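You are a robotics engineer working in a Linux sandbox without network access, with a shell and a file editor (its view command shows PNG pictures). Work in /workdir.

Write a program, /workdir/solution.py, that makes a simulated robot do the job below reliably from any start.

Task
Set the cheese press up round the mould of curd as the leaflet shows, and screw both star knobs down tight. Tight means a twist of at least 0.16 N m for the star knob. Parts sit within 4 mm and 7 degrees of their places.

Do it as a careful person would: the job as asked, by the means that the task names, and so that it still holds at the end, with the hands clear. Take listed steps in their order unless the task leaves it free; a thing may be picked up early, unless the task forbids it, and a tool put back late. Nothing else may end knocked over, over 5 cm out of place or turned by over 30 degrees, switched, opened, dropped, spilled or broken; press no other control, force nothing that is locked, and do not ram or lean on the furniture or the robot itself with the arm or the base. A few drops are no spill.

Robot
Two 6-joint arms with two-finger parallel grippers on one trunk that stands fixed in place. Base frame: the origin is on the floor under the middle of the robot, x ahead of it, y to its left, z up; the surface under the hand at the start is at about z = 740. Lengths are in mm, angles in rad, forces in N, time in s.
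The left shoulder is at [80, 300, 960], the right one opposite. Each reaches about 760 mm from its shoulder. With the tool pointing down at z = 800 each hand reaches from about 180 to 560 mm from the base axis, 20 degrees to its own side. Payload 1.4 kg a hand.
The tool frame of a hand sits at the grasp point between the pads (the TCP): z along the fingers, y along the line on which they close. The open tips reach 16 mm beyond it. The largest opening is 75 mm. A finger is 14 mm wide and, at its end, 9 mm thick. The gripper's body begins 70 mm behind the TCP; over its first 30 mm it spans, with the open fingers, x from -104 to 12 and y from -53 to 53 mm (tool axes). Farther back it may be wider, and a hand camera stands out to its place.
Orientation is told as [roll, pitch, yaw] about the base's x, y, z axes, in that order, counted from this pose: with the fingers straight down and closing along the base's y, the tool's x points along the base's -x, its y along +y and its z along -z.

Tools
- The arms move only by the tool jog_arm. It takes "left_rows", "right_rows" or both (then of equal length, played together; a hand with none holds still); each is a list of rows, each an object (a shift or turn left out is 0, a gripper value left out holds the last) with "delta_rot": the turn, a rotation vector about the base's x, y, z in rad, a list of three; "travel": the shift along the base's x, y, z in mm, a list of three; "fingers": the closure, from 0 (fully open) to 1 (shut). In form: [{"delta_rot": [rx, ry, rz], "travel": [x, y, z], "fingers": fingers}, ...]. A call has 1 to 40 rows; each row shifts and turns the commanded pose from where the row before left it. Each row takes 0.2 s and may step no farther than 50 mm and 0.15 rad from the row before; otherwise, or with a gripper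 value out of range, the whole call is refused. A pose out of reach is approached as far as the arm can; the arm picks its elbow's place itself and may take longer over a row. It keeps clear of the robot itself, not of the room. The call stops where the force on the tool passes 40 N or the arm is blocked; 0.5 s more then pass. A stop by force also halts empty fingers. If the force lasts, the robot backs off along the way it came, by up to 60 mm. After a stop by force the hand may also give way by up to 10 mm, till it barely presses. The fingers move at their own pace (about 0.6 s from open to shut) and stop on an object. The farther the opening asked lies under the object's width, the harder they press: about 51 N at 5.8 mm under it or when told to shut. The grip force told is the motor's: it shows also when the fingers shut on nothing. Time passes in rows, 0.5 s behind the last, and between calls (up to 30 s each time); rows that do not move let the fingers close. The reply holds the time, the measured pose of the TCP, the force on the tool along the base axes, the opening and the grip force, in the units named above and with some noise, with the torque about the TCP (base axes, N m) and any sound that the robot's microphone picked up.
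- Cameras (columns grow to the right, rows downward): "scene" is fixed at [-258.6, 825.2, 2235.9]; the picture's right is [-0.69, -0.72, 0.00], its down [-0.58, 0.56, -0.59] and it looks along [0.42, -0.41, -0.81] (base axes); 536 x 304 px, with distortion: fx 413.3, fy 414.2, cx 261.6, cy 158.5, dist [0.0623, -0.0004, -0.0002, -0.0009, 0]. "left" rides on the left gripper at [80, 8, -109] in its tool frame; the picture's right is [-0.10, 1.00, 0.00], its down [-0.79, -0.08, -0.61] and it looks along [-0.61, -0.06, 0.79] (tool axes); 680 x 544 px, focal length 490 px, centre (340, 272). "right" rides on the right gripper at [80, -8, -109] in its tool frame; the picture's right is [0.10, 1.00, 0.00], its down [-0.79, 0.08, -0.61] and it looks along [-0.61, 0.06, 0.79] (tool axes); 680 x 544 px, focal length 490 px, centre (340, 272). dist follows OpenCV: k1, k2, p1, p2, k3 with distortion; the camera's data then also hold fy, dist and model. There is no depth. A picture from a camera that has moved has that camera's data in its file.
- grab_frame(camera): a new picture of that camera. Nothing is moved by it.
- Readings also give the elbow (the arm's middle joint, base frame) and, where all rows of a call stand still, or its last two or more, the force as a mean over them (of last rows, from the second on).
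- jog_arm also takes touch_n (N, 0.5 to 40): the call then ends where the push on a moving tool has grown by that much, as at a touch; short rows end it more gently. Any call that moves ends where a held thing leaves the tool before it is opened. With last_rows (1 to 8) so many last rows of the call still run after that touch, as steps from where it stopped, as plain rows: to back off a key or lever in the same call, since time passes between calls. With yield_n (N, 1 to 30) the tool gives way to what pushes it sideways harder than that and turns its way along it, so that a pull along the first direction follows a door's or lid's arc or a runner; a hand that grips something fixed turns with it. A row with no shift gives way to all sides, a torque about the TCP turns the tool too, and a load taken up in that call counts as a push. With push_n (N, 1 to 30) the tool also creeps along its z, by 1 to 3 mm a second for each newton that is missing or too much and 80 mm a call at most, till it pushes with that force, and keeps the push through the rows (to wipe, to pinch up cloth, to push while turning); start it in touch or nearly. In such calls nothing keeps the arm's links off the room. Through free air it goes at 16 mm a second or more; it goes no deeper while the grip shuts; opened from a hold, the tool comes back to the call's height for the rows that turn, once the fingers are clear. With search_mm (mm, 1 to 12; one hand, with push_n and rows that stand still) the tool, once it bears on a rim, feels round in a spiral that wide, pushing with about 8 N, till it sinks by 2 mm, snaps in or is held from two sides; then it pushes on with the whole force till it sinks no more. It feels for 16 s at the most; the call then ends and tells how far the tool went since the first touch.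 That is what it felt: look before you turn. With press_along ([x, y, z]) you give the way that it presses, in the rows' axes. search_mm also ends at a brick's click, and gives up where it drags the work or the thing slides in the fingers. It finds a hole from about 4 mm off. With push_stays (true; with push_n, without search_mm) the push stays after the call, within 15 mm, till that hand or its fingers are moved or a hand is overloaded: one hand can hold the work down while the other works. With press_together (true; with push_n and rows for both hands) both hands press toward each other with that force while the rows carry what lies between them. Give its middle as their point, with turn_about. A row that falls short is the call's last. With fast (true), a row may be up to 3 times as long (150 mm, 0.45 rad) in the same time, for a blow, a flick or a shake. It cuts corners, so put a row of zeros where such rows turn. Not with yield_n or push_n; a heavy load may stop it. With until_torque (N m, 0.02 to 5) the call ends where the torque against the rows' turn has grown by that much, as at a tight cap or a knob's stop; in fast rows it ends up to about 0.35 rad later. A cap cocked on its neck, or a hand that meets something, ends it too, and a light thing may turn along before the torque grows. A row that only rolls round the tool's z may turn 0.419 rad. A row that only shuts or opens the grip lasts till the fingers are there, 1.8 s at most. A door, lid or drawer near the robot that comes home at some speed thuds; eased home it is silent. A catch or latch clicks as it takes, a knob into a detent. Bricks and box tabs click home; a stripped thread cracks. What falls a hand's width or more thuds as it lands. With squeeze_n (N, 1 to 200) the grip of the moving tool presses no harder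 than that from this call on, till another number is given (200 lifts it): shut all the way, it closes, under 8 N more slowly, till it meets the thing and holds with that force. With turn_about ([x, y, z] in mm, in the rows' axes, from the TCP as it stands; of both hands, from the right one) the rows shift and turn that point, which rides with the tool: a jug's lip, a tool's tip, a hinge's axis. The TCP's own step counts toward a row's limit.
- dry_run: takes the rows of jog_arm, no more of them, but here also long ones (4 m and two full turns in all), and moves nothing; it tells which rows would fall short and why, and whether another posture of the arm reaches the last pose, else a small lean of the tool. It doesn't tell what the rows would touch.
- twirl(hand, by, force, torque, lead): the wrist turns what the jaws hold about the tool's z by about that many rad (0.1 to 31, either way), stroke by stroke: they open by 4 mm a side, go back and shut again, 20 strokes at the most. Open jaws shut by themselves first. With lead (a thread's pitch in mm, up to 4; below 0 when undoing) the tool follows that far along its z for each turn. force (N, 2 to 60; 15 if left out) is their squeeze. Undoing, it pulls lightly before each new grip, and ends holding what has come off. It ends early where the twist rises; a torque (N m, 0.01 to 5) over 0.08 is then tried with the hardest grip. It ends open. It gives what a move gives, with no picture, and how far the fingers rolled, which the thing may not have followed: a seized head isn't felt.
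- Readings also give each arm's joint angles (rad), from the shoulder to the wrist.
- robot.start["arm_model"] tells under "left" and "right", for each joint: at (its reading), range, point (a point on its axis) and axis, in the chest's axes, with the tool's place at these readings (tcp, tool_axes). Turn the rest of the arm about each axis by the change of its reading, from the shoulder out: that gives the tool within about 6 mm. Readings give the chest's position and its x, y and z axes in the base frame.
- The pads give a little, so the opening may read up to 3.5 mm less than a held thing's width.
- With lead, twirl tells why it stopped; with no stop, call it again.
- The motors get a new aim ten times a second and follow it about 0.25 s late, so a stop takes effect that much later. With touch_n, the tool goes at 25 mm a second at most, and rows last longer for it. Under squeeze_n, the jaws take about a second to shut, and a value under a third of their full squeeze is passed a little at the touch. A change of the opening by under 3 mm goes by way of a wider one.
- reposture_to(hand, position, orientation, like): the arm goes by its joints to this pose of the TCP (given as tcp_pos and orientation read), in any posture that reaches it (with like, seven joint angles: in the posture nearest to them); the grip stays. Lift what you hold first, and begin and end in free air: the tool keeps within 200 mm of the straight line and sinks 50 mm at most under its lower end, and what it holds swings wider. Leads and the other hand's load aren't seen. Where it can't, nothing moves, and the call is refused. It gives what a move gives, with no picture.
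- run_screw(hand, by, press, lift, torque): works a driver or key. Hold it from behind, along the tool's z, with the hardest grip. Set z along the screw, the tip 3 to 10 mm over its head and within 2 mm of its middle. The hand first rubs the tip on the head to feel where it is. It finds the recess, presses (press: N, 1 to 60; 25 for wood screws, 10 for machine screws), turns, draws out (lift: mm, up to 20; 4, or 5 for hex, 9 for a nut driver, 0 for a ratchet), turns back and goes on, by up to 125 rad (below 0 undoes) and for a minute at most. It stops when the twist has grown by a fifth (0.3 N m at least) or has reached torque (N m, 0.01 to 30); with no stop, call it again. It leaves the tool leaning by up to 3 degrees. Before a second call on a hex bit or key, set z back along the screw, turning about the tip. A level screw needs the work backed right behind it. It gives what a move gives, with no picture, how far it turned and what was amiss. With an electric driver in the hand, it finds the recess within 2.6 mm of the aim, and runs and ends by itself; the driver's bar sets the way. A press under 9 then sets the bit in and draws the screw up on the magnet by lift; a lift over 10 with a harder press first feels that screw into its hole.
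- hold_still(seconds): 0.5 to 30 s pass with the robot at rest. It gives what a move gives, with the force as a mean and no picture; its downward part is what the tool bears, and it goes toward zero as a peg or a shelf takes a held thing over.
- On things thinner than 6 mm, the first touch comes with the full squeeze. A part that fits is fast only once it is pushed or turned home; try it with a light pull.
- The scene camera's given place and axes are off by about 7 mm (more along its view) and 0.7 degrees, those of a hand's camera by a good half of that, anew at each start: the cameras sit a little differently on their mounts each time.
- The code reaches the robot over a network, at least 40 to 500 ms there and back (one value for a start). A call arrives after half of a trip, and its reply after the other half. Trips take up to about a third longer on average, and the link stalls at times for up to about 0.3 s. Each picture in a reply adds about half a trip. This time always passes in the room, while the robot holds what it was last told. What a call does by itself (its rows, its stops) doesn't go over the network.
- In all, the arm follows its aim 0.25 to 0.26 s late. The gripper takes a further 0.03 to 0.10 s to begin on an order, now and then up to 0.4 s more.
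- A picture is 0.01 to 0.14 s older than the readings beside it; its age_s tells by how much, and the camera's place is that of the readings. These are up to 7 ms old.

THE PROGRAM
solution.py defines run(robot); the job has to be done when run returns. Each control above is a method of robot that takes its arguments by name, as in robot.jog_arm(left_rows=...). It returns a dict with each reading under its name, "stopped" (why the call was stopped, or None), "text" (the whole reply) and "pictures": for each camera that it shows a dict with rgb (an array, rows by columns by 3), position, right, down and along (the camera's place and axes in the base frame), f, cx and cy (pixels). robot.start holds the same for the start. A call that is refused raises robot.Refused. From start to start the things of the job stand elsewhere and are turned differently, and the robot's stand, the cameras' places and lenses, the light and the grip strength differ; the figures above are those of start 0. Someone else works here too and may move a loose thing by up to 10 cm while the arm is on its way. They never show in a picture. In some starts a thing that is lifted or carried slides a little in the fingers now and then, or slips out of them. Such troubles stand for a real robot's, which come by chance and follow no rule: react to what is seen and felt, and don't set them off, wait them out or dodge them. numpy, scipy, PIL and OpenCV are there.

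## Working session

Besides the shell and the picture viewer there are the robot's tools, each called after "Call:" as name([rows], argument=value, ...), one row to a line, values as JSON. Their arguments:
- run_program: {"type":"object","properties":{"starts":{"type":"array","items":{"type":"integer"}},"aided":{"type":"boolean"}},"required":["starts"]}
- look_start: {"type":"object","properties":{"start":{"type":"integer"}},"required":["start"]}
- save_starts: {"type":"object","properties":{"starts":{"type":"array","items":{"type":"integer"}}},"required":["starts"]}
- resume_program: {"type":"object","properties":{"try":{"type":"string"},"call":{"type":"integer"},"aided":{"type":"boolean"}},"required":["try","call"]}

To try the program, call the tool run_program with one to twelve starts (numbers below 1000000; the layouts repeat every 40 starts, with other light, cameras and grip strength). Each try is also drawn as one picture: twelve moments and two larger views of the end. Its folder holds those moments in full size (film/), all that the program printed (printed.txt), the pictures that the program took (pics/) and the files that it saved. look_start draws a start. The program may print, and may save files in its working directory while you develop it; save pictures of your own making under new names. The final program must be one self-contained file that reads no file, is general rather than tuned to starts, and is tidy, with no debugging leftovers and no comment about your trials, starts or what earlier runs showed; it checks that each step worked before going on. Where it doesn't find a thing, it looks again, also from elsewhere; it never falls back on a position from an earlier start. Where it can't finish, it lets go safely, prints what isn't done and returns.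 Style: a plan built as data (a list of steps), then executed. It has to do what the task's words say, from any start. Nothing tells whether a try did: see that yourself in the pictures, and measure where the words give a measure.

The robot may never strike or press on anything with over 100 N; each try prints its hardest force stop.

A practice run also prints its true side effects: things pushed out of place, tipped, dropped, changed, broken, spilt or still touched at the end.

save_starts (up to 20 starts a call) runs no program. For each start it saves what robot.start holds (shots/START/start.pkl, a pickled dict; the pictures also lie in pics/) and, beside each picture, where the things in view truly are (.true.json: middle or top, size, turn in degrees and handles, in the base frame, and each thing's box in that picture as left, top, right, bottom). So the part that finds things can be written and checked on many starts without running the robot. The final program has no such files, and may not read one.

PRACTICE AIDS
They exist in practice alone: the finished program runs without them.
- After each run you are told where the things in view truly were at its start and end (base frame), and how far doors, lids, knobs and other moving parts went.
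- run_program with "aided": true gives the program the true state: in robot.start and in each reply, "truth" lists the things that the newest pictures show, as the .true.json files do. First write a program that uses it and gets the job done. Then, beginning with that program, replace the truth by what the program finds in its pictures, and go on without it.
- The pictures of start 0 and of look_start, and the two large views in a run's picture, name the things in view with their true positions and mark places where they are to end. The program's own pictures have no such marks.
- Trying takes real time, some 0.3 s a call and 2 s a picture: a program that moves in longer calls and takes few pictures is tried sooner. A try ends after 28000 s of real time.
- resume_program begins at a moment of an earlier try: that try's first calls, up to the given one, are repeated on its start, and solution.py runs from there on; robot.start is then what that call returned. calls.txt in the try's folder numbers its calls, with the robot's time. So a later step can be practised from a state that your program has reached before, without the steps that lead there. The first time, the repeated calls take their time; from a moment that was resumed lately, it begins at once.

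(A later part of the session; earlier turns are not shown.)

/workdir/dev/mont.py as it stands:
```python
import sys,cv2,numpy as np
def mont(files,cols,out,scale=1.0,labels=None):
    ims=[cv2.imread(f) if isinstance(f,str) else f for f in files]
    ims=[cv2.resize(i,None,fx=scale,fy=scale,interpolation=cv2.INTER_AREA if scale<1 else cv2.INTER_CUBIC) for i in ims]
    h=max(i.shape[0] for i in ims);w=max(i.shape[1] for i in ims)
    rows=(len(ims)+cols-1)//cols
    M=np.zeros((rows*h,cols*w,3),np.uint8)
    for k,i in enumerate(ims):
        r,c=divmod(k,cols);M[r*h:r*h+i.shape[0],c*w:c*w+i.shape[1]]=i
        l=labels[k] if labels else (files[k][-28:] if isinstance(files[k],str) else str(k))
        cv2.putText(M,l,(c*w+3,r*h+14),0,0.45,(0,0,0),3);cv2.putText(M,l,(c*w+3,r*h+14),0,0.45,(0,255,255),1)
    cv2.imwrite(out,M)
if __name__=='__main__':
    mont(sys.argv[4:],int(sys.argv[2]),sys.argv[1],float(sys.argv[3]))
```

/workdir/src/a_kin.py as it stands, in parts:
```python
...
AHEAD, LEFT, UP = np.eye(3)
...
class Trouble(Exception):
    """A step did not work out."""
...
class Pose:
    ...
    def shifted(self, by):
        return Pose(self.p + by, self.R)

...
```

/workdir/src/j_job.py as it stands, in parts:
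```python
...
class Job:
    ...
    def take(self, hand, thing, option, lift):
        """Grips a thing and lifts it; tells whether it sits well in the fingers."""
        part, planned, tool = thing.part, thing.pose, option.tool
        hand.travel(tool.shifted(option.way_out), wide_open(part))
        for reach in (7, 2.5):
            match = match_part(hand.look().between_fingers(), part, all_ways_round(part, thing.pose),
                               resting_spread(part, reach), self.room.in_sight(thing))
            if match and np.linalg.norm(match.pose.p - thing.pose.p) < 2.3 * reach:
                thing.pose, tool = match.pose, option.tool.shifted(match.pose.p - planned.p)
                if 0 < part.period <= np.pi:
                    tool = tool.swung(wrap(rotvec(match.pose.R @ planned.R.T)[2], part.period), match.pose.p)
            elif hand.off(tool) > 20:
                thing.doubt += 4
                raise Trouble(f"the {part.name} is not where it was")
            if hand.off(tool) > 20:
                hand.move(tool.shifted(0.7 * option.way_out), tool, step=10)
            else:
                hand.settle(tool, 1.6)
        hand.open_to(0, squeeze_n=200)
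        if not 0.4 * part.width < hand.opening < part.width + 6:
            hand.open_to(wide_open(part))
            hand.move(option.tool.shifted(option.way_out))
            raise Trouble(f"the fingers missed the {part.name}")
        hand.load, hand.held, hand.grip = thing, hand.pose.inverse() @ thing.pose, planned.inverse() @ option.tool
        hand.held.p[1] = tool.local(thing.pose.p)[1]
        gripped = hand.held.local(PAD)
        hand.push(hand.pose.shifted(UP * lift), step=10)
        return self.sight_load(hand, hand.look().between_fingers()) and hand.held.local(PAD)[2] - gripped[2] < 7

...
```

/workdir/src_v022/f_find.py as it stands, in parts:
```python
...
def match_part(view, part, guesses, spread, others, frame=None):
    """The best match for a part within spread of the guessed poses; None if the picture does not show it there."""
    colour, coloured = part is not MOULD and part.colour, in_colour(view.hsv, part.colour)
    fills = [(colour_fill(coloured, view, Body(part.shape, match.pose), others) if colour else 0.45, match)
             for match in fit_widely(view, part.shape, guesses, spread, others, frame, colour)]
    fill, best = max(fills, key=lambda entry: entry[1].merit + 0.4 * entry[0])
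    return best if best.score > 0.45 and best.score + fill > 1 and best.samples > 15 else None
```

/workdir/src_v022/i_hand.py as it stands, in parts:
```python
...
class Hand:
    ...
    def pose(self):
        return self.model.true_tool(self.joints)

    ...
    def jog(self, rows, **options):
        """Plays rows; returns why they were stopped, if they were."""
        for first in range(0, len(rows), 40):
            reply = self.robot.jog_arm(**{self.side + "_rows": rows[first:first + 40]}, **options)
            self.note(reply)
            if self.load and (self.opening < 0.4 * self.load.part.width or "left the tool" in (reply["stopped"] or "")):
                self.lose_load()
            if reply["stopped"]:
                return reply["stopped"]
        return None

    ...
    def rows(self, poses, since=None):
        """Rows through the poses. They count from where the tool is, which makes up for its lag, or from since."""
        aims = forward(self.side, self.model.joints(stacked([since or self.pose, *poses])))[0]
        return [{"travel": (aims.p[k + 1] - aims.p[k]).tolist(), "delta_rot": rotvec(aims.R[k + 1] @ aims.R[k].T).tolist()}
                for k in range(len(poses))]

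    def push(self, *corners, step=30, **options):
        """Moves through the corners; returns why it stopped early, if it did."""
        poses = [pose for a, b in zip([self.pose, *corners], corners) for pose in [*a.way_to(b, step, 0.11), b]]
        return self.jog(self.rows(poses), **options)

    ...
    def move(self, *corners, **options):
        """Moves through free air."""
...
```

```bash
cd /workdir; show(){ awk -F'[][]' -v a=$2 -v b=$3 '$2>=a && $2<=b' runs/$1/lines.txt | cut -c1-210; }; echo 153; show 024_start153 46 66; show 024_start153 352 392
```

```text
153
[46]  scan 2s tray(265,279)~3 bloc(261,418)~4
[46] plan whey tray [265.2 279.3 740.1] y22.0 l0.1 left tilt 15 at (-4, 60, 18.5) cost 1.6 yaw -38>-70 direct 5s
[47]   mv l 1 [287. 339. 813.] err [ 0.4 -1.5  1.7] [ 0.4 -0.1  0.2] F [0.6, 0.3, 0.0] w 75.1  
[48]   open l 28 -> 28.3 0.1 
[49]  match whey tray [267.3 276.8 740.8] y26.0 l0.1 shift [ 2.1 -2.5  0.7] sc 0.78 fill 0.97 n293
[50]   mv l 2 [295. 330. 766.] err [0.7 1.5 2. ] [-0.1 -0.1 -0.2] F [0.1, 0.9, 1.3] w 28.3  
[51]  match whey tray [267.3 276.7 740.9] y55.3 l0.1 shift [-0.  -0.   0.1] sc 0.08 fill -0.01 n187 REJECTED
[52]   mv l 1 [295. 330. 766.] err [ 0.2  0.  -0.4] [-0.1 -0.1 -0.2] F [-1.1, 0.7, 0.4] w 28.3  
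[53]   open l 0 -> 0.1 39.1 
[54]   open l 28 -> 27.8 0.2 
[55]   mv l 1 [287. 339. 813.] err [-1.6 -1.9  0.1] [ 0.3  0.3 -0. ] F [1.5, 0.0, -0.8] w 27.8  
[55] TROUBLE the fingers missed the whey tray
[56]   mv l 1 [258. 271. 906.] err [ 1.3  2.  -1.2] [-0.2 -0.5 -0.5] F [2.5, 0.8, 0.6] w 27.8  
[57]   open l 75 -> 74.8 0.2 
[58]  scan 1s +tray(329,250)~3 -whey tray
[59]   mv l 1 [294. 250. 900.] err [-0.9  0.9 -0.1] [0.1 0.6 0.3] F [-1.5, 0.2, -1.0] w 74.8  
[60]  scan 1s tray(330,249)~2
[60] plan whey tray [330.2 249.1 739.9] y19.7 l0.0 left tilt 15 at (-4, 60, 18.5) cost 1.5 yaw -28>-70 direct 3s
[61]   mv l 1 [341. 311. 813.] err [-0.9 -1.8  2.7] [ 0.3 -0.6 -0.2] F [-0.5, -0.4, 0.5] w 74.8  
[62]   open l 28 -> 27.9 0.0 
[63]  match whey tray [330.5 248.4 741. ] y20.0 l0.0 shift [ 0.3 -0.6  1.1] sc 0.84 fill 0.97 n295
[64]   mv l 2 [353. 305. 766.] err [2.6 0.5 0.2] [-0.2  0.  -0.1] F [-0.6, 0.8, 1.4] w 27.9  
[65]  match whey tray [330.6 247.1 741.3] y19.8 l0.1 shift [ 0.1 -1.3  0.3] sc 0.78 fill 0.90 n182
[66]   mv l 1 [353. 303. 766.] err [ 2.1  0.5 -0.1] [-0.2  0.   0.1] F [1.2, 1.2, -1.2] w 27.9  
[352]   mv r 1 [ 366. -210.  874.] err [ 3.5  2.1 -2.2] [ 0.4  0.1 -0.2] F [-0.9, -0.9, 0.3] w 75.1  
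[353]  scan 1s knob(388,-212)~2
[353] plan star knob [ 387.9 -212.   740.4] y22.3 l0.0 left tilt 42 at (4, 0, 19) cost 0.4 yaw -50>-60 direct 3s
[354]   mv r 1 [ 330. -390. 1010.] err [ 1.8 -1.3  5.6] [-0.2  0.3 -0. ] F [0.6, 0.5, -0.7] w 75.1  
[355]   mv l 2 [ 365. -185.  801.] err [ 0.5  1.  -0. ] [-0.1  0.4  0.2] F [-1.7, 2.2, 0.0] w 56.1  
[356]   open l 62 -> 62.0 0.0 
[357]  match star knob [ 387.6 -214.   742.9] y24.6 l0.0 shift [-0.3 -2.   2.5] sc 0.49 fill 0.35 n91 REJECTED
[357] TROUBLE the star knob is not where it was
[358]   mv l 2 [ 330.  390. 1010.] err [-0.6  2.3 -2.8] [ 0.3 -0.2 -0.1] F [-2.5, -0.5, -0.7] w 62.0  
[359]   mv r 1 [ 366. -212.  874.] err [ 0.4  3.3 -0.4] [ 0.6 -0.2 -0.1] F [-1.3, -0.8, 0.1] w 75.1  
[360]  scan 1s knob(387,-212)~2
[360] plan star knob [ 387.4 -211.9  741.4] y21.8 l0.0 left tilt 42 at (4, 0, 19) cost 0.4 yaw -50>-60 direct 2s
[361]   mv r 1 [ 330. -390. 1010.] err [ 0.4  0.5 -4. ] [-0.3  0.1  0.1] F [-0.5, 0.7, 0.0] w 75.1  
[362]   mv l 2 [ 365. -185.  802.] err [-2.5 -1.7  2.5] [0.1 0.1 0.1] F [-1.3, 2.8, 0.9] w 62.0  
[363]  match star knob [ 386.6 -212.   744.4] y23.0 l0.0 shift [-0.8 -0.1  3. ] sc 0.71 fill 0.38 n90
[364]   mv l 2 [ 386. -211.  768.] err [ 2.  -2.4  1.3] [-0.4 -0.2 -0.3] F [-5.6, 8.5, 1.7] w 62.0  
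[365]  match star knob [ 385.9 -211.6  744.2] y22.4 l0.0 shift [-0.8  0.4 -0.2] sc 0.72 fill 0.43 n90
[366]   mv l 1 [ 385. -210.  768.] err [ 0.3 -0.4 -1.7] [0.3 0.2 0.1] F [-0.5, 0.4, 1.0] w 62.0  
[367]   mv l 1 [ 385. -210.  768.] err [-0.1  0.6 -2.5] [ 0.4  0.3 -0. ] F [1.2, -2.4, -0.7] w 62.0  
[368]   open l 0 -> 39.9 56.8 
[369]   mv l 1 [ 384. -209.  792.] err [-1.1  2.9 -5.4] [ 0.4  0.3 -0. ] F [0.2, -1.6, -2.0] w 39.9  
[370]  load shift [0. 0. 0.] turn [0. 0. 0.] sc 0.77 fill 0.10 n91 REJECTED 
[370] TROUBLE the star knob has slid in the fingers
[371]   mv l 1 [ 384. -210.  777.] err [ 1.6 -2.4 10.6] [-0.5 -0.3 -0. ] F [-0.6, 1.3, 0.7] w 39.9  
[372]   mv l 1 [ 384. -210.  777.] err [-0.6 -0.  -0.3] [ 0.1  0.1 -0.2] F [-1.0, 1.6, 0.3] w 39.9  
[373]  load shift [-0.2 -0.1 -0.8] turn [ 0.2  0.  -0.1] sc 0.79 fill 0.29 n91 
[374]   mv l 1 [ 384. -210.  769.] err [-0.2  0.1 -0.3] [ 0.  -0.1 -0. ] F [-1.3, 1.4, 0.2] w 39.9  
[375]   mv l 1 [ 384. -210.  762.] err [ 0.2 -0.2  2.6] [ 0.  -0.1 -0. ] F [0.2, 2.0, 1.1] w 39.9  
[376]   mv l 1 [ 384. -210.  759.] err [ 1.2 -3.3  5.3] [-0.7 -0.5 -0.1] F [-1.9, 2.8, 1.3] w 39.9  
[377]   mv l 1 [ 384. -210.  759.] err [ 3.7 -3.4  4.7] [-1.2 -0.7  0.1] F [-4.2, 7.0, 4.0] w 39.9  
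[378]   mv l 1 [ 384. -210.  759.] err [ 2.7 -4.1  4.5] [-0.9 -0.4  0. ] F [-1.6, 1.5, 3.3] w 39.9  
[379]   mv l 1 [ 384. -210.  759.] err [ 2.2 -4.6  4.3] [-0.9 -0.5  0. ] F [1.5, -1.5, 4.1] w 39.9  
[380]   mv l 1 [ 393. -225.  779.] err [ -6.6   9.9 -14. ] [2.6 1.4 0. ] F [-0.2, -0.9, 0.9] w 39.9  
[380]  creep 7 steps [ 2.2 -4.6  3.3] then [ 2.5 -5.1  4.5]
[381]   open l 56.0 -> 56.3 0.1 
[382]   mv l 1 [ 365. -189.  801.] err [ -2.6   5.4 -12.3] [ 1.5  0.7 -0.1] F [1.2, -2.5, -1.5] w 56.3  
[383]   mv l 1 [ 365. -189.  801.] err [-0.2  1.7 -0.8] [ 0.1 -0.1 -0.1] F [1.1, -0.3, -0.7] w 56.3  
[384]   mv l 2 [ 330.  390. 1010.] err [-0.2 -4.7  6.1] [-0.2 -0.7  0.4] F [-0.9, -0.6, -2.1] w 56.3  
[385]   mv l 1 [ 330.  390. 1010.] err [1.3 1.  0.9] [-0.  -0.  -0.1] F [-0.4, -0.5, 0.0] w 56.3  
[386]   mv r 1 [ 366. -216.  874.] err [-3.   0.   0.3] [ 0.  -0.2  0.1] F [2.9, -0.5, -0.7] w 75.1  
[387]  scan 2s knob(393,-215)~2
[387] plan star knob [ 392.6 -215.5  741.2] y22.0 l0.0 right tilt 42 at (4, 0, 19) cost 0.4 yaw 10>40 direct 2s
[388]   mv r 1 [ 358. -222.  802.] err [ 4.  -1.5  4. ] [ 0.1 -0.3 -0. ] F [0.5, -0.7, -0.4] w 75.1  
[389]   open r 62 -> 61.9 0.1 
[390]  match star knob [ 390.9 -217.   742.3] y23.4 l0.0 shift [-1.7 -1.5  1.1] sc 0.86 fill 0.51 n88
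[391]   mv r 2 [ 390. -217.  766.] err [-2.3 -2.  -2.5] [-0.   0.1 -0.3] F [-1.1, 0.3, 1.6] w 61.9  
[392]  match star knob [ 391.4 -218.1  741.3] y20.9 l0.0 shift [ 0.5 -1.2 -1. ] sc 0.88 fill 0.47 n89
```

```bash
cd /workdir; python dev/ovs.py 330 024_start131:87_match,92_load,99_load 024_start153:357_match,363_match,370_load,373_load,390_match; cat dev/ovs.py; for r in runs/02[24]_*; do echo $r $(awk '/STATE 1$/,/STATE 2/' $r/lines.txt | grep -A1 "open . 0" | grep mv | head -1 | cut -c1-100); done
```

```text
8
"""ovs.py size run:glob ..."""
import sys,glob,os,cv2;sys.path.insert(0,'/workdir/dev')
from mont import mont
S=int(sys.argv[1]);F=[];N=[]
for a in sys.argv[2:]:
    r,ns=a.split(':');d=sorted(glob.glob(f'/workdir/runs/{r}*'))[-1]
    for n in ns.split(','):
        k,_,t=n.partition('_')
        for f in sorted(glob.glob(f'{d}/ov/{int(k):03d}_{t}*')): F.append(f);N.append(d.split('start')[-1]+' '+os.path.basename(f)[:-4])
I=[cv2.imread(f) for f in F]
I=[cv2.resize(i,None,fx=S/i.shape[1],fy=S/i.shape[1],interpolation=cv2.INTER_AREA if S<i.shape[1] else cv2.INTER_CUBIC) for i in I]
mont(I,min(len(I),1560//S),'/workdir/dev/m1.png',1,N);print(len(F))
runs/022_start100 [78] mv l 1 [535. 283. 843.] err [-16. 1.8 -22.4] [0.6 4.1 0.1] F [0.5, -1.4, -4.8] w 5.0
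runs/022_start101
runs/022_start103
runs/022_start105 [76] mv l 1 [544. 161. 844.] err [-11.1 2.4 -20.1] [0.7 3.3 0. ] F [-0.4, -1.1, -5.8] w 4.5
runs/022_start108 [82] mv l 1 [582. 107. 845.] err [-10.3 3.3 -23.4] [ 1. 3. -0.2] F [0.8, 0.2, -4.8] w 4.8
runs/022_start111 [76] mv l 1 [734. 204. 839.] err [ -7.7 1.3 -23.6] [ 0.4 2.8 -0.1] F [-0.4, 0.7, -2.9] w 6.1
runs/022_start115 [84] mv r 1 [455. 207. 842.] err [ -5.6 -6.5 -23.2] [-2. 1.8 0.1] F [7.2, 8.3, -4.1] w 5.5
runs/022_start119 [83] mv l 1 [633. 115. 842.] err [-10.4 2.6 -24.3] [0.9 3.2 0. ] F [0.6, 0.8, -3.1] w 5.2
runs/024_start122 [80] mv l 1 [522. 303. 843.] err [-16.8 2. -21.4] [0.6 4.2 0.1] F [0.1, -1.0, -4.3] w 5.0
runs/024_start124 [80] mv l 1 [553. 51. 842.] err [ -7.9 3.2 -14.6] [ 0.9 2.4 -0. ] F [-1.0, 0.8, -4.8] w 4.7
runs/024_start125 [84] mv l 1 [523. 136. 841.] err [-14.3 5.3 -22.2] [ 1.2 4. -0. ] F [1.1, -0.5, -3.9] w 5.0
runs/024_start127 [78] mv l 1 [598. 66. 846.] err [ -8.6 3.6 -23.8] [ 1.1 2.9 -0. ] F [0.4, 0.7, -3.8] w 4.9
runs/024_start128 [78] mv l 1 [648. 159. 843.] err [-10.6 2.1 -23.4] [ 0.6 3.1 -0.1] F [-2.7, 0.6, -2.6] w 5.1
runs/024_start130 [82] mv l 1 [626. 66. 843.] err [ -8.3 3.2 -24.7] [ 0.9 2.7 -0.2] F [-0.4, -1.2, -3.3] w 5.6
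runs/024_start131 [91] mv r 1 [564. 64. 838.] err [ -9.6 -6. -23. ] [-1.9 3.1 -0. ] F [1.1, -0.5, -4.0] w 6.9
runs/024_start133 [75] mv l 1 [639. 202. 842.] err [-10.9 1.5 -23.5] [0.2 3.1 0.3] F [-4.9, 1.5, -2.8] w 4.8
runs/024_start134 [87] mv l 1 [614. 193. 843.] err [-10.7 1.8 -22.1] [ 0.6 3.3 -0.1] F [7.9, -1.3, -5.2] w 4.7
runs/024_start136 [90] mv l 1 [723. 176. 847.] err [ -5.8 0.5 -24.7] [0.3 2.3 0.2] F [2.1, 0.0, -3.4] w 5.6
runs/024_start143 [90] mv l 1 [446. 302. 844.] err [-10.3 -0.8 -13.5] [-0.4 2.7 -0.1] F [-0.4, -0.3, -4.3] w 4.6
runs/024_start153 [97] mv l 1 [499. 163. 844.] err [-13.3 3.2 -19. ] [ 0.9 3.5 -0. ] F [1.5, -0.4, -4.5] w 4.4
```

View /workdir/dev/m1.png

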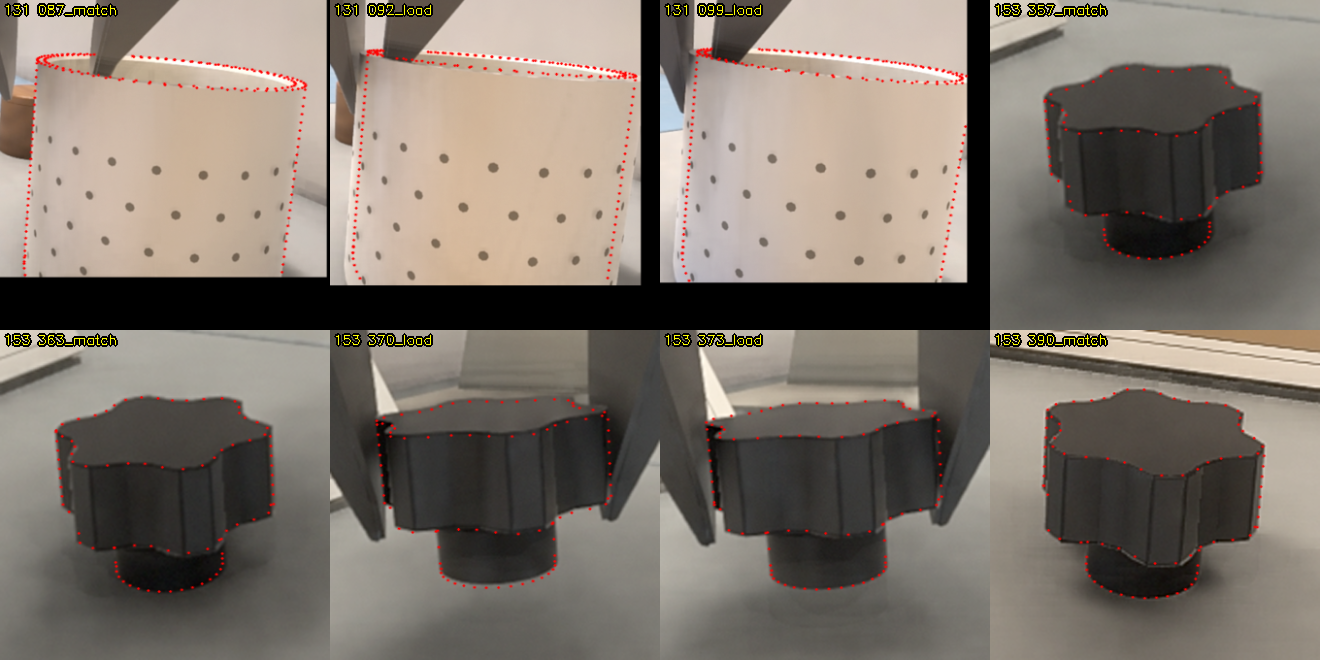

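```bash
cd /workdir; python - <<'E'
from dev.ed import sub
sub('src/j_job.py',("        hand.push(hand.pose.shifted(UP * lift), step=10)\n","        hand.move(hand.pose.shifted(UP * lift), step=10)\n"))
sub('src/f_find.py',('''    """The best match for a part within spread of the guessed poses; None if the picture does not show it there."""
''','''    """The best match for a part within spread of the guessed poses; None if the picture does not show it there.

    A part in the grip comes with the frame about which it can swing. The fingers feel that it is there, so a
    clear outline will do without its colour.
    """
'''),('''    return best if best.score > 0.45 and best.score + fill > 1 and best.samples > 15 else None''',
'''    enough = np.clip(1 - fill, 0.45, 0.65 if frame else 1)
    return best if best.score > enough and best.samples > 15 else None'''))
sub('src/i_hand.py',('''            reply = self.robot.jog_arm(**{self.side + "_rows": rows[first:first + 40]}, **options)
''','''            try:
                reply = self.robot.jog_arm(**{self.side + "_rows": rows[first:first + 40]}, **options)
            except self.robot.Refused as refusal:
                raise Trouble(f"a move of the {self.side} hand was refused: {refusal}") from refusal
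'''))
E
python dev/mk.py
```

```text
(no output)
```

Call:
run_program(starts=[137,138,139,142,144,146,149,150,152,154,156,158])

```text
start 137: the program ran to its end; ended at 1044 s after 497 calls; force stops 0; side effects: none; picture: runs/025_start137/film.png
truly, at the start (base frame, mm): whey tray middle [346.0, 228.0, 751.0], turned -88.0 degrees; curd mould middle [508.0, 314.0, 779.0], turned -157.0 degrees; press follower middle [635.0, 360.0, 763.0], turned 142.0 degrees; pusher block middle [355.0, 404.0, 761.0], turned 41.0 degrees; pressure bar middle [309.0, 32.0, 749.0], turned -95.0 degrees; press spring middle [309.0, -180.0, 756.0], turned -12.0 degrees; brass collar middle [368.0, -249.0, 748.0], turned -36.0 degrees; press spring middle [463.0, -232.0, 756.0], turned -160.0 degrees; brass collar middle [335.0, -109.0, 748.0], turned -5.0 degrees; star knob middle [473.0, -135.0, 754.0], turned 70.0 degrees; star knob middle [383.0, -171.0, 754.0], turned -144.0 degrees; cream spout middle [327.0, -520.0, 757.0], turned 100.0 degrees; press leaflet middle [642.0, -142.0, 873.0], turned -90.0 degrees; tap plug middle [393.0, -655.0, 799.0], turned 90.0 degrees; tap block middle [393.0, -655.0, 754.0], turned 90.0 degrees; separator leaflet middle [597.0, -630.0, 873.0], turned -90.0 degrees
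truly, at the end (base frame, mm): whey tray middle [453.0, 43.0, 773.0], turned -131.0 degrees; curd mould middle [453.0, 43.0, 806.0], turned 130.0 degrees; pusher block middle [452.0, 44.0, 852.0], turned -9.0 degrees; pressure bar middle [453.0, 44.0, 882.0], turned -90.0 degrees; press spring middle [452.0, 134.0, 907.0], turned 20.0 degrees; brass collar middle [452.0, -43.0, 931.0], turned -15.0 degrees; press spring middle [452.0, -44.0, 907.0], turned -138.0 degrees; brass collar middle [453.0, 133.0, 931.0], turned 25.0 degrees; star knob middle [453.0, 133.0, 954.0], turned -69.0 degrees; star knob middle [453.0, -43.0, 954.0], turned 78.0 degrees; cream spout middle [327.0, -520.0, 757.0], turned 100.0 degrees; tap plug middle [393.0, -655.0, 799.0], turned 90.0 degrees; skim milk spout middle [163.0, -575.0, 757.0], turned 82.0 degrees; tap block middle [393.0, -655.0, 754.0], turned 90.0 degrees; separator leaflet middle [597.0, -630.0, 873.0], turned -90.0 degrees; linen tray middle [288.0, 702.0, 758.0], turned -90.0 degrees
calls 497 cpu 212 troubles 0

start 138: the program ran to its end; ended at 1304 s after 633 calls; force stops 0; side effects: none; picture: runs/025_start138/film.png
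truly, at the start (base frame, mm): whey tray middle [544.0, 152.0, 751.0], turned -172.0 degrees; curd mould middle [736.0, 124.0, 779.0], turned -52.0 degrees; press follower middle [527.0, 313.0, 763.0], turned 141.0 degrees; pusher block middle [766.0, 245.0, 761.0], turned -125.0 degrees; pressure bar middle [426.0, -39.0, 749.0], turned -94.0 degrees; press spring middle [429.0, -181.0, 756.0], turned 64.0 degrees; brass collar middle [447.0, -255.0, 748.0], turned -141.0 degrees; press spring middle [493.0, -342.0, 756.0], turned 81.0 degrees; brass collar middle [573.0, -371.0, 748.0], turned 9.0 degrees; star knob middle [586.0, -213.0, 754.0], turned 116.0 degrees; star knob middle [513.0, -269.0, 754.0], turned -3.0 degrees; linen tray middle [388.0, 602.0, 758.0], turned -90.0 degrees; press leaflet middle [743.0, -188.0, 873.0], turned -93.0 degrees; cream spout middle [427.0, -620.0, 757.0], turned 100.0 degrees; skim milk spout middle [263.0, -675.0, 757.0], turned 82.0 degrees
truly, at the end (base frame, mm): whey tray middle [553.0, -55.0, 773.0], turned 150.0 degrees; curd mould middle [554.0, -56.0, 806.0], turned -68.0 degrees; press follower middle [555.0, -55.0, 842.0], turned 115.0 degrees; pusher block middle [555.0, -54.0, 852.0], turned -156.0 degrees; pressure bar middle [553.0, -56.0, 882.0], turned -90.0 degrees; press spring middle [553.0, 34.0, 907.0], turned 86.0 degrees; brass collar middle [553.0, 33.0, 931.0], turned -126.0 degrees; press spring middle [552.0, -144.0, 907.0], turned 101.0 degrees; brass collar middle [553.0, -142.0, 931.0], turned 36.0 degrees; star knob middle [553.0, 33.0, 954.0], turned -98.0 degrees; star knob middle [553.0, -143.0, 954.0], turned -163.0 degrees; linen tray middle [388.0, 602.0, 758.0], turned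 -90.0 degrees; cream spout middle [427.0, -620.0, 757.0], turned 100.0 degrees; skim milk spout middle [263.0, -675.0, 757.0], turned 82.0 degrees
While trying to fit the mould: the left hand was stopped: something is in its way.
While trying to fit the mould: the left hand was stopped: something is in its way.
While trying to fit the mould: the left hand was stopped: something is in its way.
While trying to fit the mould: the right hand was stopped: something is in its way.
While trying to fit the mould: the mould is not where it was.
calls 633 cpu 234 troubles 7

start 139: the program ran to its end; ended at 1040 s after 470 calls; force stops 0; side effects: none; picture: runs/025_start139/film.png
truly, at the start (base frame, mm): whey tray middle [332.0, 256.0, 751.0], turned -108.0 degrees; curd mould middle [619.0, 217.0, 779.0], turned 96.0 degrees; press follower middle [557.0, 348.0, 763.0], turned 77.0 degrees; pusher block middle [384.0, 390.0, 761.0], turned 155.0 degrees; pressure bar middle [334.0, 48.0, 749.0], turned -91.0 degrees; press spring middle [324.0, -295.0, 756.0], turned 144.0 degrees; brass collar middle [280.0, 20.0, 748.0], turned -73.0 degrees; press spring middle [346.0, -182.0, 756.0], turned -96.0 degrees; brass collar middle [423.0, -151.0, 748.0], turned 4.0 degrees; star knob middle [387.0, -271.0, 754.0], turned -142.0 degrees; star knob middle [478.0, -287.0, 754.0], turned 91.0 degrees; cream spout middle [327.0, -520.0, 757.0], turned 100.0 degrees; press leaflet middle [636.0, -85.0, 873.0], turned -90.0 degrees; tap plug middle [393.0, -655.0, 799.0], turned 90.0 degrees; tap block middle [393.0, -655.0, 754.0], turned 90.0 degrees; separator leaflet middle [597.0, -630.0, 873.0], turned -90.0 degrees
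truly, at the end (base frame, mm): whey tray middle [453.0, 44.0, 773.0], turned -113.0 degrees; curd mould middle [453.0, 44.0, 806.0], turned 144.0 degrees; press follower middle [453.0, 46.0, 842.0], turned 38.0 degrees; pusher block middle [454.0, 46.0, 852.0], turned 114.0 degrees; pressure bar middle [453.0, 46.0, 882.0], turned -90.0 degrees; press spring middle [451.0, -44.0, 907.0], turned -143.0 degrees; brass collar middle [453.0, 134.0, 931.0], turned -34.0 degrees; press spring middle [452.0, 134.0, 907.0], turned -61.0 degrees; brass collar middle [453.0, -44.0, 931.0], turned 14.0 degrees; star knob middle [453.0, 133.0, 954.0], turned 48.0 degrees; star knob middle [453.0, -43.0, 954.0], turned -110.0 degrees; cream spout middle [327.0, -520.0, 757.0], turned 100.0 degrees; tap plug middle [393.0, -655.0, 799.0], turned 90.0 degrees; tap block middle [393.0, -655.0, 754.0], turned 90.0 degrees; separator leaflet middle [597.0, -630.0, 873.0], turned -90.0 degrees; linen tray middle [288.0, 702.0, 758.0], turned -90.0 degrees
calls 470 cpu 207 troubles 0

start 142: the program ran to its end; ended at 1076 s after 482 calls; force stops 0; side effects: none; picture: runs/025_start142/film.png
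truly, at the start (base frame, mm): whey tray middle [428.0, 245.0, 751.0], turned -92.0 degrees; curd mould middle [623.0, 169.0, 779.0], turned -126.0 degrees; press follower middle [585.0, 347.0, 763.0], turned 171.0 degrees; pusher block middle [399.0, 363.0, 761.0], turned -20.0 degrees; pressure bar middle [374.0, -49.0, 749.0], turned -80.0 degrees; press spring middle [355.0, -241.0, 756.0], turned -75.0 degrees; brass collar middle [496.0, 147.0, 748.0], turned 158.0 degrees; press spring middle [443.0, -129.0, 756.0], turned -78.0 degrees; brass collar middle [429.0, -211.0, 748.0], turned -119.0 degrees; star knob middle [473.0, -318.0, 754.0], turned -22.0 degrees; star knob middle [369.0, -311.0, 754.0], turned 140.0 degrees; press leaflet middle [686.0, -168.0, 873.0], turned -93.0 degrees; cream spout middle [377.0, -570.0, 757.0], turned 100.0 degrees; linen tray middle [338.0, 652.0, 758.0], turned -90.0 degrees; tap plug middle [443.0, -705.0, 799.0], turned 90.0 degrees; tap block middle [443.0, -705.0, 754.0], turned 90.0 degrees
truly, at the end (base frame, mm): whey tray middle [503.0, -7.0, 773.0], turned -156.0 degrees; curd mould middle [504.0, -8.0, 806.0], turned -162.0 degrees; press follower middle [505.0, -7.0, 842.0], turned 122.0 degrees; pusher block middle [506.0, -7.0, 852.0], turned -60.0 degrees; pressure bar middle [503.0, -6.0, 882.0], turned -90.0 degrees; press spring middle [503.0, -94.0, 907.0], turned -60.0 degrees; brass collar middle [503.0, 82.0, 931.0], turned -143.0 degrees; press spring middle [503.0, 83.0, 907.0], turned -112.0 degrees; brass collar middle [504.0, -93.0, 931.0], turned -99.0 degrees; star knob middle [503.0, -93.0, 954.0], turned -164.0 degrees; star knob middle [503.0, 83.0, 954.0], turned 32.0 degrees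; cream spout middle [377.0, -570.0, 757.0], turned 100.0 degrees; linen tray middle [338.0, 652.0, 758.0], turned -90.0 degrees; tap plug middle [443.0, -705.0, 799.0], turned 90.0 degrees; tap block middle [443.0, -705.0, 754.0], turned 90.0 degrees; press leaflet middle [686.0, -168.0, 873.0], turned -93.0 degrees
calls 482 cpu 218 troubles 0

start 144: the program ran to its end; ended at 1204 s after 544 calls; force stops 0; side effects: none; picture: runs/025_start144/film.png
truly, at the start (base frame, mm): whey tray middle [325.0, 176.0, 751.0], turned 22.0 degrees; curd mould middle [562.0, 150.0, 779.0], turned -133.0 degrees; press follower middle [489.0, 274.0, 763.0], turned -81.0 degrees; pusher block middle [346.0, 326.0, 761.0], turned 118.0 degrees; pressure bar middle [321.0, -44.0, 749.0], turned -107.0 degrees; press spring middle [320.0, -317.0, 756.0], turned 177.0 degrees; brass collar middle [356.0, -391.0, 748.0], turned -78.0 degrees; press spring middle [474.0, -276.0, 756.0], turned 127.0 degrees; brass collar middle [377.0, -263.0, 748.0], turned -141.0 degrees; star knob middle [471.0, -207.0, 754.0], turned 85.0 degrees; star knob middle [423.0, -351.0, 754.0], turned 50.0 degrees; press leaflet middle [635.0, -206.0, 873.0], turned -93.0 degrees; linen tray middle [288.0, 602.0, 758.0], turned -90.0 degrees; cream spout middle [327.0, -620.0, 757.0], turned 100.0 degrees
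truly, at the end (base frame, mm): whey tray middle [452.0, -56.0, 773.0], turned 20.0 degrees; curd mould middle [453.0, -57.0, 806.0], turned -180.0 degrees; pusher block middle [453.0, -56.0, 852.0], turned 78.0 degrees; pressure bar middle [453.0, -55.0, 882.0], turned -90.0 degrees; press spring middle [452.0, -143.0, 907.0], turned -123.0 degrees; brass collar middle [453.0, -143.0, 931.0], turned -38.0 degrees; press spring middle [452.0, 32.0, 907.0], turned 161.0 degrees; brass collar middle [453.0, 32.0, 931.0], turned -91.0 degrees; star knob middle [453.0, 33.0, 954.0], turned -150.0 degrees; star knob middle [453.0, -143.0, 954.0], turned -96.0 degrees; linen tray middle [288.0, 602.0, 758.0], turned -90.0 degrees; cream spout middle [327.0, -620.0, 757.0], turned 100.0 degrees; press leaflet middle [635.0, -206.0, 873.0], turned -93.0 degrees; tap plug middle [393.0, -755.0, 799.0], turned 90.0 degrees; skim milk spout middle [163.0, -675.0, 757.0], turned 82.0 degrees
calls 544 cpu 212 troubles 0

start 146: the program ran to its end; ended at 1476 s after 733 calls; force stops 0; side effects: none; picture: runs/025_start146/film.png
truly, at the start (base frame, mm): whey tray middle [438.0, 239.0, 751.0], turned 95.0 degrees; curd mould middle [586.0, 253.0, 779.0], turned -8.0 degrees; press follower middle [690.0, 374.0, 763.0], turned 82.0 degrees; pusher block middle [553.0, 389.0, 761.0], turned -59.0 degrees; pressure bar middle [388.0, 31.0, 749.0], turned -82.0 degrees; press spring middle [499.0, -190.0, 756.0], turned 4.0 degrees; brass collar middle [544.0, -143.0, 748.0], turned -120.0 degrees; press spring middle [458.0, -108.0, 756.0], turned 177.0 degrees; brass collar middle [350.0, -299.0, 748.0], turned -5.0 degrees; star knob middle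 [519.0, -322.0, 754.0], turned 10.0 degrees; star knob middle [393.0, -202.0, 754.0], turned 138.0 degrees; cream spout middle [377.0, -520.0, 757.0], turned 100.0 degrees; press leaflet middle [699.0, -136.0, 873.0], turned -89.0 degrees; tap plug middle [443.0, -655.0, 799.0], turned 90.0 degrees; skim milk spout middle [213.0, -575.0, 757.0], turned 82.0 degrees; tap block middle [443.0, -655.0, 754.0], turned 90.0 degrees
truly, at the end (base frame, mm): whey tray middle [502.0, 45.0, 773.0], turned 168.0 degrees; curd mould middle [502.0, 44.0, 806.0], turned -68.0 degrees; press follower middle [503.0, 43.0, 842.0], turned 22.0 degrees; pusher block middle [504.0, 43.0, 852.0], turned -99.0 degrees; pressure bar middle [503.0, 46.0, 882.0], turned -90.0 degrees; press spring middle [503.0, -44.0, 907.0], turned 20.0 degrees; brass collar middle [503.0, 132.0, 931.0], turned -120.0 degrees; press spring middle [503.0, 133.0, 907.0], turned 139.0 degrees; brass collar middle [503.0, -42.0, 931.0], turned 65.0 degrees; star knob middle [503.0, -43.0, 954.0], turned -145.0 degrees; star knob middle [503.0, 133.0, 954.0], turned -9.0 degrees; cream spout middle [377.0, -520.0, 757.0], turned 100.0 degrees; skim milk spout middle [213.0, -575.0, 757.0], turned 82.0 degrees; tap block middle [443.0, -655.0, 754.0], turned 90.0 degrees; linen tray middle [338.0, 702.0, 758.0], turned -90.0 degrees; separator leaflet middle [647.0, -630.0, 873.0], turned -90.0 degrees
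While trying to fit the mould: the left hand was stopped: something is in its way.
While trying to fit the bar: the bar does not go in.
While trying to fit the star knob on the right rod: the knob does not catch the thread.
calls 733 cpu 269 troubles 3

start 149: the program ran to its end; ended at 1270 s after 533 calls; force stops 0; side effects: none; picture: runs/025_start149/film.png
truly, at the start (base frame, mm): whey tray middle [437.0, 284.0, 751.0], turned -91.0 degrees; curd mould middle [634.0, 268.0, 779.0], turned 149.0 degrees; press follower middle [625.0, 420.0, 763.0], turned 133.0 degrees; pusher block middle [459.0, 415.0, 761.0], turned 70.0 degrees; pressure bar middle [379.0, 67.0, 749.0], turned 69.0 degrees; press spring middle [411.0, -97.0, 756.0], turned 136.0 degrees; brass collar middle [356.0, -123.0, 748.0], turned -30.0 degrees; press spring middle [538.0, -195.0, 756.0], turned 95.0 degrees; brass collar middle [406.0, -251.0, 748.0], turned -103.0 degrees; star knob middle [429.0, -182.0, 754.0], turned 69.0 degrees; star knob middle [489.0, -252.0, 754.0], turned 134.0 degrees; cream spout middle [377.0, -520.0, 757.0], turned 100.0 degrees; press leaflet middle [688.0, -79.0, 873.0], turned -90.0 degrees; tap plug middle [443.0, -655.0, 799.0], turned 90.0 degrees; skim milk spout middle [213.0, -575.0, 757.0], turned 82.0 degrees; tap block middle [443.0, -655.0, 754.0], turned 90.0 degrees
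truly, at the end (base frame, mm): whey tray middle [502.0, 44.0, 773.0], turned -157.0 degrees; curd mould middle [503.0, 45.0, 806.0], turned -166.0 degrees; press follower middle [504.0, 44.0, 842.0], turned 93.0 degrees; pusher block middle [504.0, 43.0, 852.0], turned 20.0 degrees; pressure bar middle [503.0, 45.0, 882.0], turned 90.0 degrees; press spring middle [501.0, 133.0, 907.0], turned -161.0 degrees; brass collar middle [503.0, 133.0, 931.0], turned -2.0 degrees; star knob middle [503.0, 133.0, 954.0], turned -80.0 degrees; star knob middle [503.0, -43.0, 954.0], turned -15.0 degrees; cream spout middle [377.0, -520.0, 757.0], turned 100.0 degrees; skim milk spout middle [213.0, -575.0, 757.0], turned 82.0 degrees; tap block middle [443.0, -655.0, 754.0], turned 90.0 degrees; linen tray middle [338.0, 702.0, 758.0], turned -90.0 degrees; separator leaflet middle [647.0, -630.0, 873.0], turned -90.0 degrees
While trying to fit the star knob on the left rod: the star knob has slid in the fingers.
calls 533 cpu 209 troubles 1

start 150: the program ran to its end; ended at 1028 s after 499 calls; force stops 0; side effects: none; picture: runs/025_start150/film.png
truly, at the start (base frame, mm): whey tray middle [398.0, 228.0, 751.0], turned 79.0 degrees; curd mould middle [668.0, 153.0, 779.0], turned -178.0 degrees; press follower middle [596.0, 306.0, 763.0], turned 18.0 degrees; pusher block middle [394.0, 360.0, 761.0], turned 100.0 degrees; pressure bar middle [368.0, -72.0, 749.0], turned -77.0 degrees; press spring middle [416.0, -239.0, 756.0], turned 35.0 degrees; brass collar middle [485.0, -164.0, 748.0], turned 148.0 degrees; press spring middle [536.0, -376.0, 756.0], turned 57.0 degrees; brass collar middle [371.0, -273.0, 748.0], turned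 -178.0 degrees; star knob middle [434.0, -363.0, 754.0], turned 87.0 degrees; star knob middle [508.0, -294.0, 754.0], turned 124.0 degrees; cream spout middle [377.0, -570.0, 757.0], turned 100.0 degrees; press leaflet middle [692.0, -136.0, 873.0], turned -88.0 degrees; linen tray middle [338.0, 652.0, 758.0], turned -90.0 degrees; tap plug middle [443.0, -705.0, 799.0], turned 90.0 degrees; skim milk spout middle [213.0, -625.0, 757.0], turned 82.0 degrees
truly, at the end (base frame, mm): whey tray middle [504.0, -4.0, 773.0], turned 22.0 degrees; curd mould middle [504.0, -5.0, 806.0], turned -134.0 degrees; press follower middle [503.0, -5.0, 842.0], turned -14.0 degrees; pusher block middle [503.0, -4.0, 852.0], turned 59.0 degrees; pressure bar middle [502.0, -6.0, 882.0], turned -90.0 degrees; press spring middle [503.0, 85.0, 907.0], turned 84.0 degrees; brass collar middle [503.0, 84.0, 931.0], turned 128.0 degrees; press spring middle [502.0, -94.0, 907.0], turned 92.0 degrees; brass collar middle [503.0, -94.0, 931.0], turned -179.0 degrees; star knob middle [503.0, -93.0, 954.0], turned -45.0 degrees; star knob middle [503.0, 83.0, 954.0], turned -12.0 degrees; cream spout middle [377.0, -570.0, 757.0], turned 100.0 degrees; linen tray middle [338.0, 652.0, 758.0], turned -90.0 degrees; skim milk spout middle [213.0, -625.0, 757.0], turned 82.0 degrees; tap block middle [443.0, -705.0, 754.0], turned 90.0 degrees
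While trying to fit the whey tray: the whey tray is not where it was.
While trying to fit the collar on the right rod: the collar slipped out of the right hand.
calls 499 cpu 203 troubles 2

start 152: the program ran to its end; ended at 1342 s after 645 calls; force stops 0; side effects: none; picture: runs/025_start152/film.png
truly, at the start (base frame, mm): whey tray middle [429.0, 162.0, 751.0], turned -80.0 degrees; curd mould middle [642.0, 148.0, 779.0], turned -87.0 degrees; press follower middle [653.0, 276.0, 763.0], turned 138.0 degrees; pusher block middle [323.0, 292.0, 761.0], turned 48.0 degrees; pressure bar middle [374.0, -93.0, 749.0], turned -93.0 degrees; press spring middle [526.0, -379.0, 756.0], turned -68.0 degrees; brass collar middle [395.0, -236.0, 748.0], turned 104.0 degrees; press spring middle [319.0, -85.0, 756.0], turned -140.0 degrees; brass collar middle [457.0, -252.0, 748.0], turned 81.0 degrees; star knob middle [461.0, -360.0, 754.0], turned 141.0 degrees; star knob middle [361.0, -303.0, 754.0], turned -41.0 degrees; press leaflet middle [690.0, -147.0, 873.0], turned -91.0 degrees; linen tray middle [338.0, 602.0, 758.0], turned -90.0 degrees
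truly, at the end (base frame, mm): whey tray middle [504.0, -56.0, 773.0], turned -100.0 degrees; curd mould middle [505.0, -56.0, 806.0], turned -102.0 degrees; pusher block middle [505.0, -54.0, 852.0], turned 8.0 degrees; pressure bar middle [503.0, -56.0, 882.0], turned -90.0 degrees; press spring middle [503.0, -143.0, 907.0], turned -39.0 degrees; brass collar middle [503.0, 32.0, 931.0], turned 134.0 degrees; press spring middle [503.0, 34.0, 907.0], turned -120.0 degrees; brass collar middle [503.0, -142.0, 931.0], turned 91.0 degrees; star knob middle [503.0, 33.0, 954.0], turned -8.0 degrees; star knob middle [503.0, -143.0, 954.0], turned -152.0 degrees; linen tray middle [338.0, 602.0, 758.0], turned -90.0 degrees; cream spout middle [377.0, -620.0, 757.0], turned 100.0 degrees
While trying to fit the mould: the mould is not where it was.
While trying to fit the mould: the left hand was stopped: something is in its way.
While trying to fit the bar: the bar does not go in.
calls 645 cpu 287 troubles 4

start 154: the program ran to its end; ended at 1151 s after 494 calls; force stops 0; side effects: none; picture: runs/025_start154/film.png
truly, at the start (base frame, mm): whey tray middle [445.0, 111.0, 751.0], turned 73.0 degrees; curd mould middle [622.0, 94.0, 779.0], turned 136.0 degrees; press follower middle [648.0, 249.0, 763.0], turned 12.0 degrees; pusher block middle [382.0, 246.0, 761.0], turned 3.0 degrees; pressure bar middle [355.0, -109.0, 749.0], turned -92.0 degrees; press spring middle [414.0, -306.0, 756.0], turned -11.0 degrees; brass collar middle [461.0, -296.0, 748.0], turned -171.0 degrees; press spring middle [367.0, -340.0, 756.0], turned -123.0 degrees; brass collar middle [424.0, -357.0, 748.0], turned 120.0 degrees; star knob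 middle [507.0, -429.0, 754.0], turned -148.0 degrees; star knob middle [544.0, -334.0, 754.0], turned -75.0 degrees; press leaflet middle [687.0, -287.0, 873.0], turned -89.0 degrees; linen tray middle [338.0, 552.0, 758.0], turned -90.0 degrees
truly, at the end (base frame, mm): whey tray middle [503.0, -107.0, 773.0], turned 68.0 degrees; curd mould middle [504.0, -107.0, 806.0], turned 108.0 degrees; press follower middle [505.0, -106.0, 842.0], turned -14.0 degrees; pusher block middle [505.0, -105.0, 852.0], turned -35.0 degrees; pressure bar middle [503.0, -106.0, 882.0], turned -90.0 degrees; press spring middle [502.0, -16.0, 907.0], turned 48.0 degrees; brass collar middle [504.0, -17.0, 931.0], turned -141.0 degrees; press spring middle [502.0, -193.0, 907.0], turned -93.0 degrees; brass collar middle [503.0, -193.0, 931.0], turned 140.0 degrees; star knob middle [503.0, -193.0, 954.0], turned 64.0 degrees; star knob middle [503.0, -17.0, 954.0], turned 141.0 degrees; linen tray middle [338.0, 552.0, 758.0], turned -90.0 degrees; press leaflet middle [687.0, -287.0, 873.0], turned -89.0 degrees
calls 494 cpu 204 troubles 0

start 156: the program ran to its end; ended at 1061 s after 537 calls; force stops 0; side effects: none; picture: runs/025_start156/film.png
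truly, at the start (base frame, mm): whey tray middle [406.0, 270.0, 751.0], turned -77.0 degrees; curd mould middle [626.0, 202.0, 779.0], turned -166.0 degrees; press follower middle [585.0, 343.0, 763.0], turned 112.0 degrees; pusher block middle [369.0, 402.0, 761.0], turned -156.0 degrees; pressure bar middle [323.0, 70.0, 749.0], turned -84.0 degrees; press spring middle [424.0, -202.0, 756.0], turned 106.0 degrees; brass collar middle [349.0, -287.0, 748.0], turned 171.0 degrees; press spring middle [498.0, -259.0, 756.0], turned 34.0 degrees; brass collar middle [449.0, -111.0, 748.0], turned -135.0 degrees; star knob middle [332.0, -220.0, 754.0], turned -50.0 degrees; star knob middle [337.0, -105.0, 754.0], turned 59.0 degrees; cream spout middle [327.0, -520.0, 757.0], turned 100.0 degrees; press leaflet middle [639.0, -81.0, 873.0], turned -92.0 degrees; tap plug middle [393.0, -655.0, 799.0], turned 90.0 degrees; tap block middle [393.0, -655.0, 754.0], turned 90.0 degrees; separator leaflet middle [597.0, -630.0, 873.0], turned -90.0 degrees
truly, at the end (base frame, mm): whey tray middle [454.0, 44.0, 773.0], turned -157.0 degrees; curd mould middle [454.0, 45.0, 806.0], turned -117.0 degrees; press follower middle [454.0, 45.0, 842.0], turned 72.0 degrees; pusher block middle [454.0, 45.0, 852.0], turned 154.0 degrees; pressure bar middle [453.0, 44.0, 882.0], turned -90.0 degrees; press spring middle [453.0, 134.0, 907.0], turned 135.0 degrees; brass collar middle [453.0, -42.0, 931.0], turned -120.0 degrees; press spring middle [452.0, -44.0, 907.0], turned 55.0 degrees; brass collar middle [453.0, 133.0, 931.0], turned -155.0 degrees; star knob middle [453.0, -43.0, 954.0], turned 156.0 degrees; star knob middle [453.0, 133.0, 954.0], turned -85.0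 degrees; cream spout middle [327.0, -520.0, 757.0], turned 100.0 degrees; tap plug middle [393.0, -655.0, 799.0], turned 90.0 degrees; skim milk spout middle [163.0, -575.0, 757.0], turned 82.0 degrees; tap block middle [393.0, -655.0, 754.0], turned 90.0 degrees; separator leaflet middle [597.0, -630.0, 873.0], turned -90.0 degrees
calls 537 cpu 209 troubles 0

start 158: the program ran to its end; ended at 1122 s after 579 calls; force stops 0; side effects: none; picture: runs/025_start158/film.png
truly, at the start (base frame, mm): whey tray middle [446.0, 227.0, 751.0], turned -168.0 degrees; curd mould middle [683.0, 185.0, 779.0], turned 48.0 degrees; press follower middle [504.0, 358.0, 763.0], turned 2.0 degrees; pusher block middle [410.0, 100.0, 761.0], turned 180.0 degrees; pressure bar middle [460.0, -53.0, 749.0], turned 90.0 degrees; press spring middle [436.0, -309.0, 756.0], turned 156.0 degrees; brass collar middle [392.0, 11.0, 748.0], turned -103.0 degrees; press spring middle [557.0, -172.0, 756.0], turned -61.0 degrees; brass collar middle [381.0, -305.0, 748.0], turned -31.0 degrees; star knob middle [489.0, -232.0, 754.0], turned 154.0 degrees; star knob middle [556.0, -334.0, 754.0], turned 63.0 degrees; cream spout middle [427.0, -570.0, 757.0], turned 100.0 degrees; press leaflet middle [734.0, -133.0, 873.0], turned -91.0 degrees; linen tray middle [388.0, 652.0, 758.0], turned -90.0 degrees; skim milk spout middle [263.0, -625.0, 757.0], turned 82.0 degrees; tap plug middle [493.0, -705.0, 799.0], turned 90.0 degrees
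truly, at the end (base frame, mm): whey tray middle [552.0, -6.0, 773.0], turned 148.0 degrees; curd mould middle [553.0, -6.0, 806.0], turned 18.0 degrees; press follower middle [554.0, -6.0, 842.0], turned -38.0 degrees; pusher block middle [555.0, -5.0, 852.0], turned 180.0 degrees; pressure bar middle [553.0, -5.0, 882.0], turned -90.0 degrees; press spring middle [554.0, -93.0, 907.0], turned -174.0 degrees; brass collar middle [553.0, 82.0, 931.0], turned -82.0 degrees; press spring middle [554.0, 83.0, 907.0], turned -45.0 degrees; brass collar middle [553.0, -93.0, 931.0], turned -10.0 degrees; star knob middle [553.0, 83.0, 954.0], turned -12.0 degrees; star knob middle [553.0, -93.0, 954.0], turned -82.0 degrees; cream spout middle [427.0, -570.0, 757.0], turned 100.0 degrees; linen tray middle [388.0, 652.0, 758.0], turned -90.0 degrees; skim milk spout middle [263.0, -625.0, 757.0], turned 82.0 degrees; tap plug middle [493.0, -705.0, 799.0], turned 90.0 degrees; tap block middle [493.0, -705.0, 754.0], turned 90.0 degrees
While trying to fit the mould: the left hand was stopped: something is in its way.
calls 579 cpu 218 troubles 2
```

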